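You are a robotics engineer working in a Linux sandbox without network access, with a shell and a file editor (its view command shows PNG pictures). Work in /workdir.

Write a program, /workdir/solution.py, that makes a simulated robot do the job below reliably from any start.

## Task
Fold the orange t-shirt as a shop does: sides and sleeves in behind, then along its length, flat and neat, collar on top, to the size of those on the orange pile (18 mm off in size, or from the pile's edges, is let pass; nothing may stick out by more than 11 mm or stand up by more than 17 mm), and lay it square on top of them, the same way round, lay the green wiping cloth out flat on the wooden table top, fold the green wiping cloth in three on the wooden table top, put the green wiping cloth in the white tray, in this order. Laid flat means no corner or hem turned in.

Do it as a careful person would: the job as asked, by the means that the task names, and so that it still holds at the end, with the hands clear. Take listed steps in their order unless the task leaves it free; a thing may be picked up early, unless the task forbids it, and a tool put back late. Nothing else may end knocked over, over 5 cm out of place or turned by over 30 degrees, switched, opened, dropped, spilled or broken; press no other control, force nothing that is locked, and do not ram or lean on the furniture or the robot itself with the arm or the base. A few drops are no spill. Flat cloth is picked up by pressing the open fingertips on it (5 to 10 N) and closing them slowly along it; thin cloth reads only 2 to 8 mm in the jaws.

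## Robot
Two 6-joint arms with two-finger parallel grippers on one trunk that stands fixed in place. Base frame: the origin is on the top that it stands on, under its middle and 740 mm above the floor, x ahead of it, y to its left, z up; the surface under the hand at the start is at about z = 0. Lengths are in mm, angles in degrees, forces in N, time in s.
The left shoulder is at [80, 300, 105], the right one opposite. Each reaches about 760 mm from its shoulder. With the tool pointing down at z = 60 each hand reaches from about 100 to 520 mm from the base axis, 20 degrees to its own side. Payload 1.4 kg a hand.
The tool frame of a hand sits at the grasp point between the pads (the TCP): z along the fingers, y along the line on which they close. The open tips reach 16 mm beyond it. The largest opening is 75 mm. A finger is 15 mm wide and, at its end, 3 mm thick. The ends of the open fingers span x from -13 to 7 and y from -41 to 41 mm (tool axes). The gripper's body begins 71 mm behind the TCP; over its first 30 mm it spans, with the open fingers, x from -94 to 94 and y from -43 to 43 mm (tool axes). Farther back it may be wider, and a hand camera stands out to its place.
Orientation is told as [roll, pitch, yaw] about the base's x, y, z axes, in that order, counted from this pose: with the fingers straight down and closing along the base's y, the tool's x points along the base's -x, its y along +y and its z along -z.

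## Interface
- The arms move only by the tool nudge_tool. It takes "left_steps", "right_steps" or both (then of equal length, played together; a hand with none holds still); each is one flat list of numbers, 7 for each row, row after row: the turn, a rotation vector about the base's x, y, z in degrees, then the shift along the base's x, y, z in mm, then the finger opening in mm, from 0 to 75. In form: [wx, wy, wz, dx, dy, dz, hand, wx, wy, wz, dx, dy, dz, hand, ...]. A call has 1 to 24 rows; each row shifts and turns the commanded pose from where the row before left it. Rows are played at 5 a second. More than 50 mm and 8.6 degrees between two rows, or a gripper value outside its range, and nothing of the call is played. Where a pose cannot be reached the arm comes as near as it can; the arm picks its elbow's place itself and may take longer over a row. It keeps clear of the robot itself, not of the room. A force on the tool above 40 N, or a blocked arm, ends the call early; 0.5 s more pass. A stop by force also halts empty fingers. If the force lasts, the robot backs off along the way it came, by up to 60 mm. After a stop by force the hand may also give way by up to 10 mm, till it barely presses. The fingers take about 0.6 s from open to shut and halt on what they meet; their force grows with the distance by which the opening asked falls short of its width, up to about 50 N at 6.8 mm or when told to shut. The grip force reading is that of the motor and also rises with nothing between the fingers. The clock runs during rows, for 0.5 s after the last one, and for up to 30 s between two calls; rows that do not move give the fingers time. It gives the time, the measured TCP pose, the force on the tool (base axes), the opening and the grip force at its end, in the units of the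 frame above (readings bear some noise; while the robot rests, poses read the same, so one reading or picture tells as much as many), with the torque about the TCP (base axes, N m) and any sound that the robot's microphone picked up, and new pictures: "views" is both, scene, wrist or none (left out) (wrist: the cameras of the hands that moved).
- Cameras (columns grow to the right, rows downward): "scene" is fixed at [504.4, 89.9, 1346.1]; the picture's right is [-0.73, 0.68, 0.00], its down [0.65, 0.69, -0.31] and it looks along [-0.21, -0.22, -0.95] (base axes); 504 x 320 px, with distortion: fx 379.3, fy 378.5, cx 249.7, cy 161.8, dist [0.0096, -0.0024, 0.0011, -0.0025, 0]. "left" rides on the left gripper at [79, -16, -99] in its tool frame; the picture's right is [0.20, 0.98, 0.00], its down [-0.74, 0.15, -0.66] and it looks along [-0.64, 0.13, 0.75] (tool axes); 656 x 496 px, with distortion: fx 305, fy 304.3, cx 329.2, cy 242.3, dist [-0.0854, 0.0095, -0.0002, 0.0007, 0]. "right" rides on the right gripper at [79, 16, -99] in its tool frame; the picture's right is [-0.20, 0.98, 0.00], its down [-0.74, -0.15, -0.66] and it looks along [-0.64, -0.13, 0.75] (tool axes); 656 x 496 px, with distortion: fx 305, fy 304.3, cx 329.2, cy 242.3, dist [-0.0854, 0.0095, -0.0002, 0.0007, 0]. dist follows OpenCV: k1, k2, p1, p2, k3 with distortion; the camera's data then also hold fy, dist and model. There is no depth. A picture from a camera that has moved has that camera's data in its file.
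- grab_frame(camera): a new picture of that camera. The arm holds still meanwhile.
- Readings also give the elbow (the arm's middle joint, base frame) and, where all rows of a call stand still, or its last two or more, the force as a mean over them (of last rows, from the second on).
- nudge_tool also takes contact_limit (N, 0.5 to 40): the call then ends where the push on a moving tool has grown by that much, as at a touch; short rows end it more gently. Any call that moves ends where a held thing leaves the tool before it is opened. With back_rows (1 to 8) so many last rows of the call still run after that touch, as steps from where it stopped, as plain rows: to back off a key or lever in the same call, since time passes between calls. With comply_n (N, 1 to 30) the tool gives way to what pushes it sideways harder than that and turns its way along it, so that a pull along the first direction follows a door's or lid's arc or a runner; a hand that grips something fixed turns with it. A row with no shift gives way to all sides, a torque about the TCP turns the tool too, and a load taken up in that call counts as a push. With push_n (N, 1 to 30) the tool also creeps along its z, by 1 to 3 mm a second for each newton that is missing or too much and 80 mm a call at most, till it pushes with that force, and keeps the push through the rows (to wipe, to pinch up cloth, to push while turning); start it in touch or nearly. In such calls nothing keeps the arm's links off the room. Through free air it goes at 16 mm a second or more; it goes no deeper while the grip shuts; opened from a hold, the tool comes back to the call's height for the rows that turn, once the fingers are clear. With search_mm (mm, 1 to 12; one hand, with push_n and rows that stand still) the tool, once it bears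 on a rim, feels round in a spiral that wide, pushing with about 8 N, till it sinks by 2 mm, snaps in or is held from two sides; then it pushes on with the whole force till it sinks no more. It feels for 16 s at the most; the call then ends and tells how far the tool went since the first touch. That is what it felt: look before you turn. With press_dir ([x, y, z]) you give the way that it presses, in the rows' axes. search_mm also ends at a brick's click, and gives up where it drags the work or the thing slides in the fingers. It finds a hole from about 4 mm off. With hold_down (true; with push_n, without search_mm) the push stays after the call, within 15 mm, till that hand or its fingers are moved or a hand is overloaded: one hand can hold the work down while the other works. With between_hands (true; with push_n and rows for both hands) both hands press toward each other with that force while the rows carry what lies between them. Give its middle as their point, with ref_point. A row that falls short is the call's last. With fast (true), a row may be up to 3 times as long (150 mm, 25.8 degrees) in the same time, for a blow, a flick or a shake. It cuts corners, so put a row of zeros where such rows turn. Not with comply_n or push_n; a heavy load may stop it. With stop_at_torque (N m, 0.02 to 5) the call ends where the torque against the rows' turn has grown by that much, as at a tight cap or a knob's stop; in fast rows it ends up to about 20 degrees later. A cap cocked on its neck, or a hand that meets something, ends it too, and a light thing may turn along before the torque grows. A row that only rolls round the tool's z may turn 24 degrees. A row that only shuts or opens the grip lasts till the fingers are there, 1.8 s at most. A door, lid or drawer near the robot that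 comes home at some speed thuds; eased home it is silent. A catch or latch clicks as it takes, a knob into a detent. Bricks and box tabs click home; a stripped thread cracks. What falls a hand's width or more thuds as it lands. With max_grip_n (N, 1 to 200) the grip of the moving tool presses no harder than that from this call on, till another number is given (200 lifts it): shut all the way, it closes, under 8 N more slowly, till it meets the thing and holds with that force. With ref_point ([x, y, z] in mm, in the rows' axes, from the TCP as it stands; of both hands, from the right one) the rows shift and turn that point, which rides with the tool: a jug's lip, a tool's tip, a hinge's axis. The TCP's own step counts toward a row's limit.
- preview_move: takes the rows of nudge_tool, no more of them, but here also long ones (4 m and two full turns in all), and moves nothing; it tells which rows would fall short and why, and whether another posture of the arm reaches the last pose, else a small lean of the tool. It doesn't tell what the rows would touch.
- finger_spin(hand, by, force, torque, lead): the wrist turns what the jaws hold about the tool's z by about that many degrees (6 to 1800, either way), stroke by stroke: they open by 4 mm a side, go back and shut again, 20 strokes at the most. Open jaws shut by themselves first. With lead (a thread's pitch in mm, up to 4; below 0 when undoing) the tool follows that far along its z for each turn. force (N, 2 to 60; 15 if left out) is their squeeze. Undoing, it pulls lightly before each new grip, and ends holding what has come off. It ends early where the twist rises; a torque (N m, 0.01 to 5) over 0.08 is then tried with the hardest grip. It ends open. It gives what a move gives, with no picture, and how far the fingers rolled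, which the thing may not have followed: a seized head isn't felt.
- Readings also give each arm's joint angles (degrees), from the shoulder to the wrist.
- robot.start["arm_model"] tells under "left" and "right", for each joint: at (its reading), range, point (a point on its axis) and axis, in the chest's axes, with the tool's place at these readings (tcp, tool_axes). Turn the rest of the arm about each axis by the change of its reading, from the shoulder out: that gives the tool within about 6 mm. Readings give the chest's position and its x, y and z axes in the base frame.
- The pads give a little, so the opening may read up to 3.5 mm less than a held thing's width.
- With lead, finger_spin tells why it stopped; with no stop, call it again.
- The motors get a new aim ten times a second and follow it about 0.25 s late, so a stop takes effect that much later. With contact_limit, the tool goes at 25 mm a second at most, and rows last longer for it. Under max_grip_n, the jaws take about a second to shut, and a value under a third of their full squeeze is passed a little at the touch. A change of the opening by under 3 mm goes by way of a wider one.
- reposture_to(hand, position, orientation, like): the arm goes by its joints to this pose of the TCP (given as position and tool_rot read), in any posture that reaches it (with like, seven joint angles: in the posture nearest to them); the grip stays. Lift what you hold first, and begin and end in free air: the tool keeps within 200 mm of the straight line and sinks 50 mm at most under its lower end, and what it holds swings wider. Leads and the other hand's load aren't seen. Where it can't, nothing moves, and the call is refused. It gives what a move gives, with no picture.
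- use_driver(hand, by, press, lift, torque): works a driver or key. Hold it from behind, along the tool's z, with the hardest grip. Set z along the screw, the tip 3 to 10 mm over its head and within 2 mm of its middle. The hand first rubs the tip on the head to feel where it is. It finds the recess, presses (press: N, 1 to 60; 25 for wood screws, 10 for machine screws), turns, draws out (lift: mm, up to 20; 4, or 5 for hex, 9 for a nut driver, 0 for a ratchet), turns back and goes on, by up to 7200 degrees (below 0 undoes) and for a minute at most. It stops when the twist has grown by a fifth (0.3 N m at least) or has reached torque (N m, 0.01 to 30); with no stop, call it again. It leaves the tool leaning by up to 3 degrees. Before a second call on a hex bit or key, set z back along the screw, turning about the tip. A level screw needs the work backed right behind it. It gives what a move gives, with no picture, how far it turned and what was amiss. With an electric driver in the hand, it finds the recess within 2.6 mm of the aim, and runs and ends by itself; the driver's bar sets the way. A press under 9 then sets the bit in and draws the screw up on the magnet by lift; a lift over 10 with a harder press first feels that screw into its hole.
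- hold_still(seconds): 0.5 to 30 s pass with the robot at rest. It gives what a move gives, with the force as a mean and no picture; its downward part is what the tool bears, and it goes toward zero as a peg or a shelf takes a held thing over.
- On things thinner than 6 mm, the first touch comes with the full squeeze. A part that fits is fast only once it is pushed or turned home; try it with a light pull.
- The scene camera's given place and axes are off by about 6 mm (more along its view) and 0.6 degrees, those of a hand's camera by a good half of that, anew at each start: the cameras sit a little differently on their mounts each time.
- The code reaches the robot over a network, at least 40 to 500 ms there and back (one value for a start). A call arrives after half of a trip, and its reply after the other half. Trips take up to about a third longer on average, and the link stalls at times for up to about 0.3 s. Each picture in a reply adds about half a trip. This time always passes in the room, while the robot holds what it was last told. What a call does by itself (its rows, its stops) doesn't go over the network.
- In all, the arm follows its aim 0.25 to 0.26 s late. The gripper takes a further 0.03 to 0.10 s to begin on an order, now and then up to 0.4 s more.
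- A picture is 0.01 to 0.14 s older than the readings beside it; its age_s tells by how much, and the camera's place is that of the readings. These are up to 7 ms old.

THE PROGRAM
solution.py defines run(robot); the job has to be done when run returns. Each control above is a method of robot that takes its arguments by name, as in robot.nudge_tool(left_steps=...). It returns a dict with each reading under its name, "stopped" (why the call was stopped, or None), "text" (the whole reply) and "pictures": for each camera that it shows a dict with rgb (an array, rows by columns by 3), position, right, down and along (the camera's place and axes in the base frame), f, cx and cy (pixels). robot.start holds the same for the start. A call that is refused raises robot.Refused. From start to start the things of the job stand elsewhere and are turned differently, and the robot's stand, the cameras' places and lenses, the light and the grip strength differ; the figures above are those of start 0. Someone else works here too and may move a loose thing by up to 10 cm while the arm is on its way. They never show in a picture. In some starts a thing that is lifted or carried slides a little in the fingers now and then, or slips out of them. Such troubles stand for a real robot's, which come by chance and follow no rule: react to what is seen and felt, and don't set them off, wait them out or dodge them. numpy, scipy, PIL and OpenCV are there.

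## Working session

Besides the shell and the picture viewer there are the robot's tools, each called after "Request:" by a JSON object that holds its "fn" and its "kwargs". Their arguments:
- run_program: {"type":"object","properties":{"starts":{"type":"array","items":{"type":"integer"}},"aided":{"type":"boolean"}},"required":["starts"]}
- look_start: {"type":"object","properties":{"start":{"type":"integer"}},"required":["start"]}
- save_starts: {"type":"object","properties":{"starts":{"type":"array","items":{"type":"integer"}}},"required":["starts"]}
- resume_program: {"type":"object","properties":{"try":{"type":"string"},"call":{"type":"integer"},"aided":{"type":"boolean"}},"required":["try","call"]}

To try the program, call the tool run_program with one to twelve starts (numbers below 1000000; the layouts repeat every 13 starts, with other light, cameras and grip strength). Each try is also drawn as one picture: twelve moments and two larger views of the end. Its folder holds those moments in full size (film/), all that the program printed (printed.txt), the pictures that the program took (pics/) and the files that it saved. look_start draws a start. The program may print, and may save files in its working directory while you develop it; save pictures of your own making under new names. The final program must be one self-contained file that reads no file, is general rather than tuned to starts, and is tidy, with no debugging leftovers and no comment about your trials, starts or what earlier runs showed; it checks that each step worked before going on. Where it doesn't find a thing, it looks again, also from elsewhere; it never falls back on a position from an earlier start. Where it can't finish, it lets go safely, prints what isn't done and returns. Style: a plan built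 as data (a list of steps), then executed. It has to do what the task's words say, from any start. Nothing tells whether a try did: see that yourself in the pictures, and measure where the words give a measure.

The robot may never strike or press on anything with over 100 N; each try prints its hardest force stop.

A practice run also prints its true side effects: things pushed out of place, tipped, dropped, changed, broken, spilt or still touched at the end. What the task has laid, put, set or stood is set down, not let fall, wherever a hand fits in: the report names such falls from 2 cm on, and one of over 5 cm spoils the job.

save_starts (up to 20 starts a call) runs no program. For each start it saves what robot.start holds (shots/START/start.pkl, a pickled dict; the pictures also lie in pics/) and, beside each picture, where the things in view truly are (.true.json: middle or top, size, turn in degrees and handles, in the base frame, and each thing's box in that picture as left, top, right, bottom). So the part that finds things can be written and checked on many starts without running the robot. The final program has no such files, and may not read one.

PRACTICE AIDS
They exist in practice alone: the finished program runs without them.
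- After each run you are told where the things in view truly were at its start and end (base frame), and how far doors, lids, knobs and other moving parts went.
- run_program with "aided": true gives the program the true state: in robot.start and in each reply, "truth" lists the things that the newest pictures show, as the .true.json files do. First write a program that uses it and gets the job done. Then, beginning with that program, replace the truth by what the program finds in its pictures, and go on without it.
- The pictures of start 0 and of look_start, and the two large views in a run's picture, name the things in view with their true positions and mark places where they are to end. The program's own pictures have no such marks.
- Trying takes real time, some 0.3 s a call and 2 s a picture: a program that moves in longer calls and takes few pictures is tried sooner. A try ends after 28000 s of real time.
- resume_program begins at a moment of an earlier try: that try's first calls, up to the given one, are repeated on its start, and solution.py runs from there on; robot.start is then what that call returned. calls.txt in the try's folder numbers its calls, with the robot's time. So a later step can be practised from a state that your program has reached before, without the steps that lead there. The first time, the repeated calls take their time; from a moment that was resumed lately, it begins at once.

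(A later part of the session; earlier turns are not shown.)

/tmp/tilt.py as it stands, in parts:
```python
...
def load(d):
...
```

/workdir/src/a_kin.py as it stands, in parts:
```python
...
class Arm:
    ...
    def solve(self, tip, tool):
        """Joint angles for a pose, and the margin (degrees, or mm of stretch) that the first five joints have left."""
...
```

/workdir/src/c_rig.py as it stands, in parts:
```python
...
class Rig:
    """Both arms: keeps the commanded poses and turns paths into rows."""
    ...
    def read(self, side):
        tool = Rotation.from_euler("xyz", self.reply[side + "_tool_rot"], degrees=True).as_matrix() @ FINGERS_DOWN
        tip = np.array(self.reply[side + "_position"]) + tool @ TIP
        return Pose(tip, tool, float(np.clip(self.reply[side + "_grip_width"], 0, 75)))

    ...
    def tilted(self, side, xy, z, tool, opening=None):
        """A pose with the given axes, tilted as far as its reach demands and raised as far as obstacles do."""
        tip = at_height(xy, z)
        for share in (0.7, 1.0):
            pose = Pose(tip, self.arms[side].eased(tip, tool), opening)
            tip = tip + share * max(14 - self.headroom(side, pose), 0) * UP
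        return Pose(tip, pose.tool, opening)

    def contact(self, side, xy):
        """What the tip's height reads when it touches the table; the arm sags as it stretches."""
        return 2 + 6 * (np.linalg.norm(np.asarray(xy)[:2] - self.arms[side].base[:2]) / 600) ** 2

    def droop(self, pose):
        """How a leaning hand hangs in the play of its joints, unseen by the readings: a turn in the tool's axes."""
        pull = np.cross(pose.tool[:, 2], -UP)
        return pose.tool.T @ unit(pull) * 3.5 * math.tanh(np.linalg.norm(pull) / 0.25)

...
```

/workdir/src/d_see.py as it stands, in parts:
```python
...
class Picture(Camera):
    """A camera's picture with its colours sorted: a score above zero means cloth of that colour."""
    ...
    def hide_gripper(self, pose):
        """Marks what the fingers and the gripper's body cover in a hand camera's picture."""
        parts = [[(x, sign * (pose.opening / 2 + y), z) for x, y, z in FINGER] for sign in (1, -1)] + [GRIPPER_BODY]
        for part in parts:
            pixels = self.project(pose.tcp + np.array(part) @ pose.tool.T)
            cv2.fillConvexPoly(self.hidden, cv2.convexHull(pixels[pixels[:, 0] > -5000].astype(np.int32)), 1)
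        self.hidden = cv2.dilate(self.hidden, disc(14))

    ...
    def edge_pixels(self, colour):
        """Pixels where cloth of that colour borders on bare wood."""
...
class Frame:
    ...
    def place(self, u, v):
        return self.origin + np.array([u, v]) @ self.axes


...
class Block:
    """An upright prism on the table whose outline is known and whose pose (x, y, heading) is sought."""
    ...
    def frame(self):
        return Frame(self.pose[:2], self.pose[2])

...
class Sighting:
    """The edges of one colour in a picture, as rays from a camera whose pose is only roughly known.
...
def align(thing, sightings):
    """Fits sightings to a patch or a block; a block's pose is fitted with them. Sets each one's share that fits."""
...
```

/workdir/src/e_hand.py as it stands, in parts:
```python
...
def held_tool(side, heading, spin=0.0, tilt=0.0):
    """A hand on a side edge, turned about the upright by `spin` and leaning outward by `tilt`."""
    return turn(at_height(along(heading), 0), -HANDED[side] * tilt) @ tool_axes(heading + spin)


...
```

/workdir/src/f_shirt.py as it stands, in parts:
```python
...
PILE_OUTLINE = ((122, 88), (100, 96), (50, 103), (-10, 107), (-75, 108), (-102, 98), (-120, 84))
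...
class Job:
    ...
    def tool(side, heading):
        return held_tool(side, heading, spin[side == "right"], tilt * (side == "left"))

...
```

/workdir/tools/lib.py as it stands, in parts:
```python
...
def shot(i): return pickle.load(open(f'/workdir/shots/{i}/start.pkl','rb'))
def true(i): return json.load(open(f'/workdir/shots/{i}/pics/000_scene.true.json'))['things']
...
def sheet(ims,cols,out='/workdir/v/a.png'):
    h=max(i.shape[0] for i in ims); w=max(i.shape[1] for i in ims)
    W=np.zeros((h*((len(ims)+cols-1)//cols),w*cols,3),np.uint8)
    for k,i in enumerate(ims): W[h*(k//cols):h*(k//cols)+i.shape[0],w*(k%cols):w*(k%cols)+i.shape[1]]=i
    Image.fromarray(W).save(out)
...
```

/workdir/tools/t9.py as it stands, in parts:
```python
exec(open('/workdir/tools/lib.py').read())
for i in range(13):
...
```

View /workdir/v/a.png

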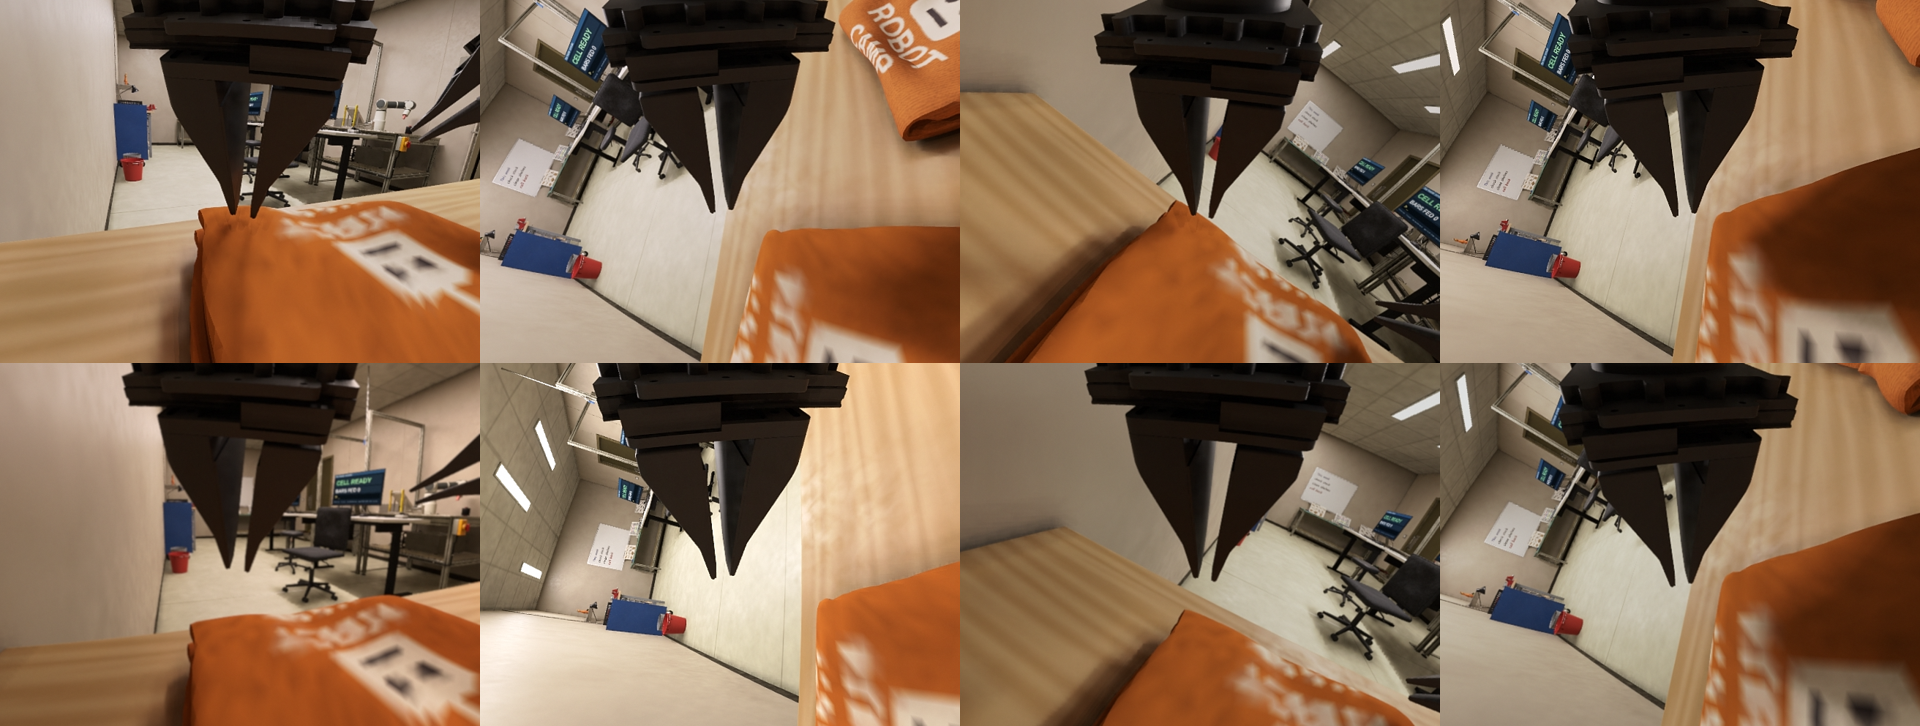

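```bash
cd /workdir; FROM='turn the shirt' MAX=2 python tools/phase.py 019 shirt 300 2 230,760,-420,60 0 1 2 3 4 5 6 7 8 9 10 11 >/dev/null; python - <<'E'
from PIL import Image
a=Image.open('/workdir/v/a.png'); h=a.height//12
W=Image.new('RGB',(600*3,h*4))
for k in range(12): W.paste(a.crop((0,h*k,600,h*(k+1))),(600*(k%3),h*(k//3)))
W.save('/workdir/v/a.png'); print(W.size)
E
```

```text
(1800, 1320)
```

View /workdir/v/a.png

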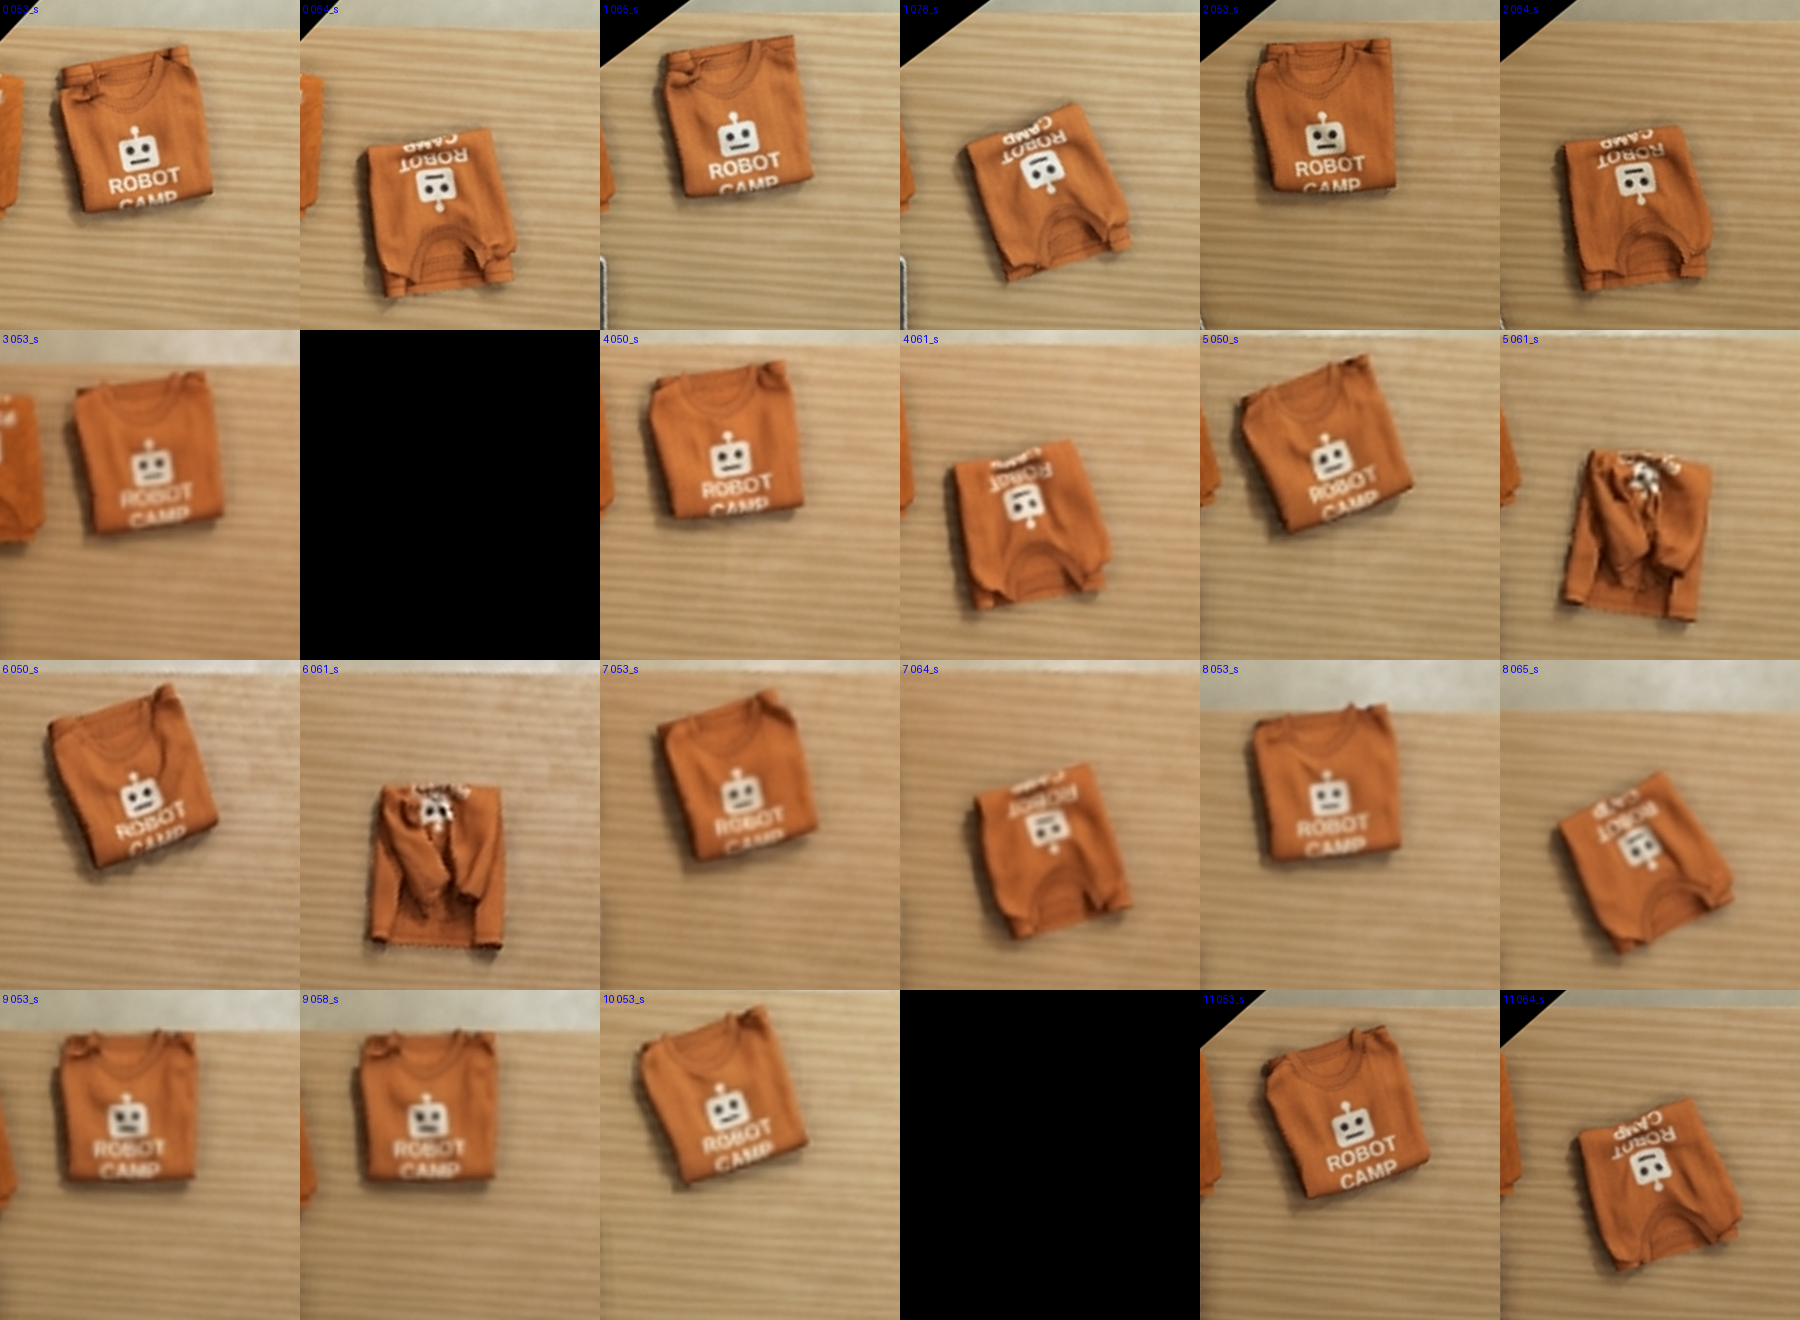

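```bash
cd /workdir; cat /tmp/r2.py; cat tools/build.sh; cat tools/mock.py | head -120; cat tools/lib.py
```

```text
import pickle,numpy as np
S={}
for f in 'a_kin b_cam c_rig d_see e_hand f_shirt'.split(): exec(open(f'/workdir/src/{f}.py').read())
np.set_printoptions(precision=1,suppress=True,linewidth=200)
class R: start=pickle.load(open('/workdir/shots/0/start.pkl','rb'))
rig=Rig(R)
L={0:(554,129,-7),2:(573,213,3),4:(566,133,4),5:(556,151,14),7:(574,187,4),10:(552,226,7),8:(500,212,1)}
for n,p in L.items():
    B=Block('orange',PILE_OUTLINE,6,33); B.pose=np.array(p,float); rig.obstacles={B:53}
    out=[]
    for spin,tilt in [(0,0),(-20,0),(-35,0),(-45,0),(-55,0),(-65,0),(-80,0),(-45,30)]:
        xy=B.frame.place(103,-84); P=rig.tilted('right',xy,57+rig.contact('right',xy),held_tool('right',p[2],spin,tilt))
        q,m=rig.arms['right'].solve(P.tip,P.tool)
        out.append(f"{spin},{tilt}: z{P.tip[2]:.0f} L{np.degrees(np.arccos(-P.tool[2,2])):.0f} j{q[5]:.0f} m{m:.0f} cz{(P.tcp+P.tool@[79,16,-99])[2]:.0f}")
    print(n,round(np.linalg.norm(xy-[60,-300])),' | '.join(out))
#!/bin/bash
# usage: build.sh files...  (concatenates src parts into solution.py)
cd /workdir/src; cat "$@" > ../solution.py; python3 -m py_compile ../solution.py && echo built; rm -rf ../__pycache__; date
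"""kinematic mock: python3 tools/mock.py START ; cloth states are scripted by step name"""
import sys,os,pickle,json,numpy as np,cv2,time
os.makedirs('/tmp/mock',exist_ok=True); os.chdir('/tmp/mock'); os.system('rm -f /tmp/mock/*')
S={}; exec(open('/workdir/solution.py').read(),S); globals().update({k:v for k,v in S.items() if not k.startswith('__')})
n=int(sys.argv[1]); start=pickle.load(open(f'/workdir/shots/{n}/start.pkl','rb')); TT=json.load(open(f'/workdir/shots/{n}/pics/000_scene.true.json'))['things']
T={t['name']:t for t in sorted(TT,key=lambda t:t.get('centre',[0,0,0])[2])}
HALF=np.array([(3,0),(0,30),(-11,60),(1,82),(11,113),(37,170),(88,257),(106,278),(203,222),(197,184),(484,182)],float)
mir=lambda h:np.vstack([h,h[::-1]*[1,-1]]); put=lambda F,p:F.origin+np.array(p,float)@F.axes
neck=np.array(T['orange t-shirt']['neck'][:2]); F0=Frame(neck,0)
STRIP=np.array([(3,0),(-11,60),(8,100),(484,102)],float); box=lambda a,b:[(-a/2,-b/2),(-a/2,b/2),(a/2,b/2),(a/2,-b/2)]
P=T['folded orange t-shirt']; PF=Frame(P['centre'][:2],P['yaw']-90); W=T['white tray']; WF=Frame(W['centre'][:2],W['yaw'])
gc=np.array(T['green wiping cloth']['centre'][:2])
class World:
    shirt=put(F0,mir(HALF)); green=gc+np.array([(-125,10),(-40,70),(50,60),(85,-35),(20,-105),(-35,-65)]); F=F0; gz=3; sz=3; k=0
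w=World()
def render(cam):
    c=Camera(cam); im=np.zeros(c.rgb.shape,np.uint8); im[:]=(170,140,100)
    def poly(p,z,col,z0=None):
        p=np.vstack([np.linspace(a,b,12) for a,b in zip(p,np.roll(p,-1,0))])
        q=c.project(np.column_stack([p,np.full(len(p),z)]))
        if z0 is not None: q=np.vstack([q,c.project(np.column_stack([p,np.full(len(p),z0)]))])
        q=q[q[:,0]>-5000]
        if len(q)>2:
            q=(q*16).astype(np.int32); cv2.fillPoly(im,[cv2.convexHull(q) if z0 is not None else q],col,shift=4)
    poly(put(WF,box(310,180)),25,(190,188,182),0); poly(put(PF,mir(np.array(PILE_OUTLINE,float))),33,(180,90,35),6)
    if w.shirt is not None: poly(w.shirt,w.sz,(200,112,58))
    poly(w.green,w.gz,(50,110,75)); return dict(cam,rgb=cv2.GaussianBlur(im,(0,0),.7))
class Robot:
    class Refused(Exception): pass
    def __init__(s):
        s.start=start; s.r={k:v for k,v in start.items() if k!='pictures'}; s.r['stopped']=None; s.r['text']=''
        s.arm={d:Arm(d,start) for d in SIDES}; s.tcp={d:np.array(start[d+'_position']) for d in SIDES}; s.w={d:75 for d in SIDES}
        s.R={d:Rotation.from_euler('xyz',start[d+'_tool_rot'],degrees=True).as_matrix()@FINGERS_DOWN for d in SIDES}; s.worst={}
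    def slack(s):
        v=s.tcp['left']+s.R['left']@TIP-s.tcp['right']-s.R['right']@TIP; lim=400 if where('open_up') else 205
        return unit(v)*max(np.linalg.norm(v)-lim,0) if where('lay_by_two') and max(s.w.values())<1 and s.tcp['right'][2]>150 else 0
    def out(s):
        for d in SIDES:
            tcp=s.tcp[d].copy(); tcp[2]+=max(0,2-(tcp+s.R[d]@TIP)[2])
            s.r[d+'_position']=tcp+(s.slack() if d=='right' else 0); s.r[d+'_tool_rot']=Rotation.from_matrix(s.R[d]@FINGERS_DOWN).as_euler('xyz',degrees=True); s.r[d+'_grip_width']=max(s.w[d],3.5)
        return dict(s.r)
    def nudge_tool(s,left_steps=None,right_steps=None,fast=False,**kw):
        st={d:np.reshape(v,(-1,7)) for d,v in (('left',left_steps),('right',right_steps)) if v}; N=len(next(iter(st.values()))); assert N<=24; msg={}
        was=getattr(s,'pin',False)
        for k in range(N):
            for d,t in st.items():
                r=t[k]; f=3 if fast else 1; assert np.linalg.norm(r[:3])<=8.6*f and np.linalg.norm(r[3:6])<=50*f,(d,k,r)
                s.tcp[d]=s.tcp[d]+r[3:6]; s.R[d]=Rotation.from_rotvec(r[:3],degrees=True).as_matrix()@s.R[d]; s.w[d]=r[6]
                p=Pose(s.tcp[d]+s.R[d]@TIP,s.R[d]); q,m=s.arm[d].solve(p.tip,p.tool)
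                if m<.5 or abs(q[5])>118: msg['limit'+d]=(q.round(),round(m))
                if clearance(p)<12: msg['low'+d]=round(clearance(p))
                pts=p.tcp+HULL@p.tool.T; ins=(np.abs(PF.local(pts[:,:2]))<[125,110]).all(1)
                if ins.any() and pts[ins,2].min()<(72 if w.shirt is None else 45): msg['pile'+d]=round(pts[ins,2].min())
            if pts[:,1].max()>440: msg['wall']=round(pts[:,1].max())
            class G: arms=s.arm
            g=spatial.distance.cdist(*[Rig.skeleton(G,d,Pose(s.tcp[d]+s.R[d]@TIP,s.R[d])) for d in SIDES]).min()
            if g<118: msg['gap']=min(round(g),msg.get('gap',999))
        if msg: S['log']('   !!',msg)
        s.r['clock']+=N*.2+.7
        script(s)
        return s.out()
    def reposture_to(s,**kw): return s.out()
    def grab_frame(s,camera):
        cam=dict(start['pictures'][camera]); r=s.out()
        if camera in SIDES:
            g=1 if camera=='right' else -1; R=s.R[camera]
            cam['position']=r[camera+'_position']+R@[79,16*g,-99]; cam['right']=R@[-0.2028*g,0.9792,0]; cam['down']=R@[-0.7390,-0.1531*g,-0.6561]; cam['along']=R@[-0.6425,-0.1331*g,0.7547]
        r['pictures']={camera:render(cam)}; return r
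def where(name):
    f=sys._getframe()
    while f:
        if f.f_code.co_name==name: return f.f_locals
        f=f.f_back
def script(r):
    L=where('fold_side')
    if L and where('carry'): w.shirt=put(F0,np.vstack([STRIP,(HALF if L['sign']>0 else STRIP)[::-1]*[1,-1]]))
    L=where('swing_strip')
    if L: G=L['goal']; w.F=Frame(G.place(11,0),G.heading); w.shirt=put(w.F,mir(STRIP)); w.sz=9
    if where('fold_length') and where('let_go'): w.shirt=put(Frame(w.F.place(365,0),w.F.heading),box(244,212)); w.sz=13
    if where('turn_round') and where('carry'): w.shirt=put(Frame((452,min(-172,P['centre'][1]-297)),11),box(244,212))
    if where('stack') and where('let_go'): w.shirt=put(PF,box(244,212)); w.sz=54
    if where('dump'): w.shirt=None
    if where('trail') and where('carry') and r.tcp['right'][2]<50:
        w.green=np.array([(335,-505),(270,-290),(320,-150 if w.k==0 else -90),(390,-270)]); w.k+=1
    if where('lay_by_two') and r.tcp['right'][2]<60:
        w.green=put(MAT,[(-113,-20),(94,130),(110,-90),(94,-300),(-113,-150),(-70,-85)]) if where('open_up') else put(Frame(MAT.place(51,0),18),box(375,245))
    if where('draw_near') and where('slide'): w.green=put(MAT,box(376,246))
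    L=where('fold_third')
    if L and where('let_go'): w.green=put(Frame(MAT.place(66,0),18),box(252,245)) if L['thirds']==3 else put(Frame(MAT.place(0,0),18),box(128,245))
    if where('into_tray') and where('let_go'): w.green=put(WF,box(245,128))
r=Robot(); t=time.process_time(); S['run'](r); print('clock',r.r['clock'],'cpu',time.process_time()-t)
import sys,pickle,json,glob,os
for _f in ('a_kin','b_cam','c_rig','d_see'): exec(open(f'/workdir/src/{_f}.py').read())
from PIL import Image
np.set_printoptions(precision=1,suppress=True,linewidth=200)
def raw(f):
    d=json.load(open(f[:-4]+'.json')); d['rgb']=np.array(Image.open(f).convert('RGB')); return d
def load(f): return Picture(raw(f))
def pics(run,cam): return sorted(glob.glob(f'/workdir/runs/{run}/pics/*_{cam}.png'))
def shot(i): return pickle.load(open(f'/workdir/shots/{i}/start.pkl','rb'))
def true(i): return json.load(open(f'/workdir/shots/{i}/pics/000_scene.true.json'))['things']
def tip_of(pic,side):
    # tool pose from the nominal camera mount
    s=1 if side=='right' else -1
    M=Rotation.from_matrix(np.column_stack([[-0.2028*s,0.9792,0],[-0.7390,-0.1531*s,-0.6561],[-0.6425,-0.1331*s,0.7547]])).as_matrix()
    tool=pic.axes@M.T; return pic.position-tool@np.array([79,16*s,-99])+tool@TIP, tool
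def sheet(ims,cols,out='/workdir/v/a.png'):
    h=max(i.shape[0] for i in ims); w=max(i.shape[1] for i in ims)
    W=np.zeros((h*((len(ims)+cols-1)//cols),w*cols,3),np.uint8)
    for k,i in enumerate(ims): W[h*(k//cols):h*(k//cols)+i.shape[0],w*(k%cols):w*(k%cols)+i.shape[1]]=i
    Image.fromarray(W).save(out)
HALF=np.array([(3,0),(0,30),(-11,60),(1,82),(11,113),(37,170),(88,257),(106,278),(203,222),(197,184),(484,182)],float)
def true_patch(T):
    C=np.array(T['own_corners'])[:,:2]; n=np.array(T['neck'][:2])
    ax=unit((C[0]+C[1])/2-n); R=np.array([ax,[-ax[1],ax[0]]]).T
    poly=np.vstack([HALF,HALF[::-1]*[1,-1]])@R.T+n
    m=np.zeros(TABLE.shape,np.uint8); cv2.fillPoly(m,[np.round(TABLE.to_cells(poly)*16).astype(np.int32)],1,shift=4)
    return Patch(m>0)
```

```bash
cd /workdir; cat > /tmp/r3.py <<'E'
import pickle,numpy as np
for f in 'a_kin b_cam c_rig d_see e_hand f_shirt'.split(): exec(open(f'/workdir/src/{f}.py').read())
np.set_printoptions(precision=1,suppress=True,linewidth=200)
class R: start=pickle.load(open('/workdir/shots/0/start.pkl','rb'))
rig=Rig(R); print(rig.arms['right'].limits.T, rig.arms['right'].hand, rig.arms['right'].link, rig.arms['right'].upper, rig.arms['right'].fore)
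L={0:(554,129,-7),1:(523,164,10),2:(573,213,3),4:(566,133,4),5:(556,151,14),7:(574,187,4),10:(552,226,7),12:(547,225,3),8:(500,212,1)}
for n,p in L.items():
    B=Block('orange',PILE_OUTLINE,6,33); B.pose=np.array(p,float); rig.obstacles={B:53}
    out=[]
    for spin in (60,45,30,15,0,-15,-30,-45):
        xy=B.frame.place(97,-78); P=rig.tilted('right',xy,57+rig.contact('right',xy),held_tool('right',p[2],spin,0))
        q,m=rig.arms['right'].solve(P.tip,P.tool)
        out.append(f"{spin}: z{P.tip[2]:.0f} L{np.degrees(np.arccos(-P.tool[2,2])):.0f} j{q[5]:.0f}")
    print(n,round(np.linalg.norm(xy-[60,-300])),' | '.join(out))
E
python /tmp/r3.py
```

```text
[[-148.  -88.    2.  -88.    2. -118.]
 [ 173.  118.  175.   88.  178.  118.]] [ 41.    0.  182.3] 73.96683636971908 264.0174236674542 252.29349971808628
0 673 60: z67 L49 j-25 | 45: z67 L49 j-9 | 30: z67 L49 j8 | 15: z67 L49 j25 | 0: z67 L48 j42 | -15: z67 L46 j58 | -30: z67 L44 j73 | -45: z67 L41 j88
1 700 60: z67 L55 j-40 | 45: z67 L55 j-23 | 30: z103 L58 j-6 | 15: z97 L58 j12 | 0: z94 L57 j29 | -15: z89 L55 j46 | -30: z70 L52 j62 | -45: z67 L50 j78
2 755 60: z81 L72 j-33 | 45: z86 L73 j-15 | 30: z138 L76 j3 | 15: z131 L75 j21 | 0: z137 L74 j39 | -15: z117 L71 j56 | -30: z92 L67 j72 | -45: z72 L64 j88
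4 708 60: z67 L57 j-38 | 45: z67 L58 j-21 | 30: z106 L60 j-4 | 15: z101 L60 j14 | 0: z98 L58 j31 | -15: z91 L56 j48 | -30: z71 L53 j64 | -45: z67 L51 j80
5 728 60: z68 L61 j-47 | 45: z68 L63 j-30 | 30: z122 L66 j-13 | 15: z117 L66 j5 | 0: z123 L66 j23 | -15: z114 L64 j40 | -30: z94 L61 j57 | -45: z71 L57 j73
7 743 60: z70 L67 j-35 | 45: z77 L69 j-18 | 30: z131 L72 j0 | 15: z123 L70 j18 | 0: z129 L70 j36 | -15: z111 L67 j53 | -30: z87 L63 j69 | -45: z68 L60 j85
10 755 60: z80 L72 j-35 | 45: z87 L73 j-17 | 30: z137 L75 j1 | 15: z132 L75 j19 | 0: z138 L74 j37 | -15: z119 L71 j54 | -30: z95 L68 j70 | -45: z73 L64 j86
12 742 60: z72 L67 j-30 | 45: z73 L67 j-12 | 30: z124 L70 j5 | 15: z120 L70 j23 | 0: z123 L68 j41 | -15: z103 L65 j58 | -30: z79 L62 j74 | -45: z68 L60 j89
8 693 60: z67 L54 j-25 | 45: z67 L54 j-8 | 30: z79 L55 j9 | 15: z69 L54 j26 | 0: z67 L52 j43 | -15: z69 L50 j59 | -30: z67 L48 j75 | -45: z67 L45 j90
```

```bash
cd /workdir; cat > /tmp/sv.py <<'E'
exec(open('/workdir/tools/lib.py').read())
for f in 'e_hand f_shirt'.split(): exec(open(f'/workdir/src/{f}.py').read())
def report(*a): pass
out=[];ims=[]
for i in range(0,40):
    st=shot(i)
    class R: start=st
    rig=Rig(R); T=[t for t in true(i) if t['name'].startswith('folded')]; T=max(T,key=lambda t:t['centre'][2])
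    pic=Picture(st['pictures']['left']); hand=rig.read('left'); pic.hide_gripper(hand)
    B=Block('orange',PILE_OUTLINE,6,33); B.pose=np.array([*T['centre'][:2],T['yaw']-90]); B.doubt=np.array([.1,.1,.05])
    s=Sighting(pic,'orange',hand,(0,0),12,0.6*rig.contact('left',hand.tip),rig.droop(hand)); align(B,[s])
    print(i,hand.tip,B.pose,s.error,round(s.fit,2)); out.append(s.error)
    if i<8:
        im=pic.rgb.copy()
        for p in pic.edge_pixels('orange').astype(int): im[p[1],p[0]]=(0,0,255)
        ims.append(cv2.resize(im[::-1,::-1],None,fx=.7,fy=.7))
print(np.mean(out,0),np.std(out,0)); sheet(ims,4)
E
python /tmp/sv.py | tail -22
```

```text
19 [396.5 295.7 105.6] [524. 190.  -4.] [-11.4  -0.4   1.9   1.   -4.2  -1.8] 1.0
20 [399.5 295.5 111.6] [574. 187.   4.] [-16.  -12.6  -1.9  -0.3  -1.3  -0.5] 0.97
21 [401.2 295.2  96.8] [500. 212.   1.] [-20.9  -2.3  -2.4   1.2   0.2  -1.4] 0.93
22 [400.6 295.4  95.6] [502. 145.   9.] [-21.7  -3.8  -3.2   0.1   0.9  -1.6] 0.96
23 [399.2 295.7 104.6] [552. 226.   7.] [-15.2   0.6  -1.2  -2.1  -3.1  -3.4] 0.92
24 [398.8 296.  105. ] [548. 145.   4.] [-18.6  -5.   -0.5   0.3  -3.   -0.4] 1.0
25 [400.5 295.5 105.3] [547. 225.   3.] [-12.5  -0.3  -3.   -2.1  -3.7   6.2] 0.9
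26 [400.5 295.1  94.6] [554. 129.  -7.] [-8.2 -3.9 -3.5 -0.9  0.5  2.1] 1.0
27 [401.6 295.4 101.5] [523. 164.  10.] [-21.5  -5.6  -2.1   0.4  -0.7  -2.5] 0.98
28 [400.6 295.3  92.9] [573. 213.   3.] [-10.9  -4.   -2.5  -0.9  -0.5   1.3] 0.97
29 [399.3 295.4 105.7] [515.  91.   1.] [ 0.   0.  -2.3 -0.1 -0.1  0. ] 0.0
30 [401.7 295.   99.7] [566. 133.   4.] [-26.2 -11.4  -2.2   1.3   0.6  -2.4] 1.0
31 [399.5 295.8 104.9] [556. 151.  14.] [-22.2  -7.   -2.6  -0.3   0.5  -1.5] 1.0
32 [396.4 295.6 105.5] [524. 190.  -4.] [-5.1 -5.3  1.3  1.1 -3.8 -1.6] 1.0
33 [399.2 295.5 111.4] [574. 187.   4.] [-5.8 -9.4 -4.  -1.8  0.6 -0.9] 0.98
34 [400.8 295.2  96.8] [500. 212.   1.] [-16.1  -7.3  -4.9  -1.    1.1  -2.6] 0.92
35 [400.1 295.3  95.6] [502. 145.   9.] [-27.9 -11.7  -1.4  -0.1  -1.2  -1.4] 1.0
36 [399.6 295.8 104.6] [552. 226.   7.] [-17.2  -2.4   0.7   0.5  -3.5  -3.8] 0.87
37 [398.6 296.  104.9] [548. 145.   4.] [-24.4  -7.8  -1.7   0.8  -0.   -1.9] 1.0
38 [400.2 295.3 105. ] [547. 225.   3.] [-16.8  -0.9  -0.1  -0.6  -3.4   5.3] 0.8
39 [400.5 295.   94.7] [554. 129.  -7.] [-13.5 -13.   -3.3  -2.2  -0.1   0.4] 0.98
[-16.5  -5.9  -1.7  -0.1  -0.8  -0.7] [6.9 4.  1.5 1.  1.7 2.4]
```

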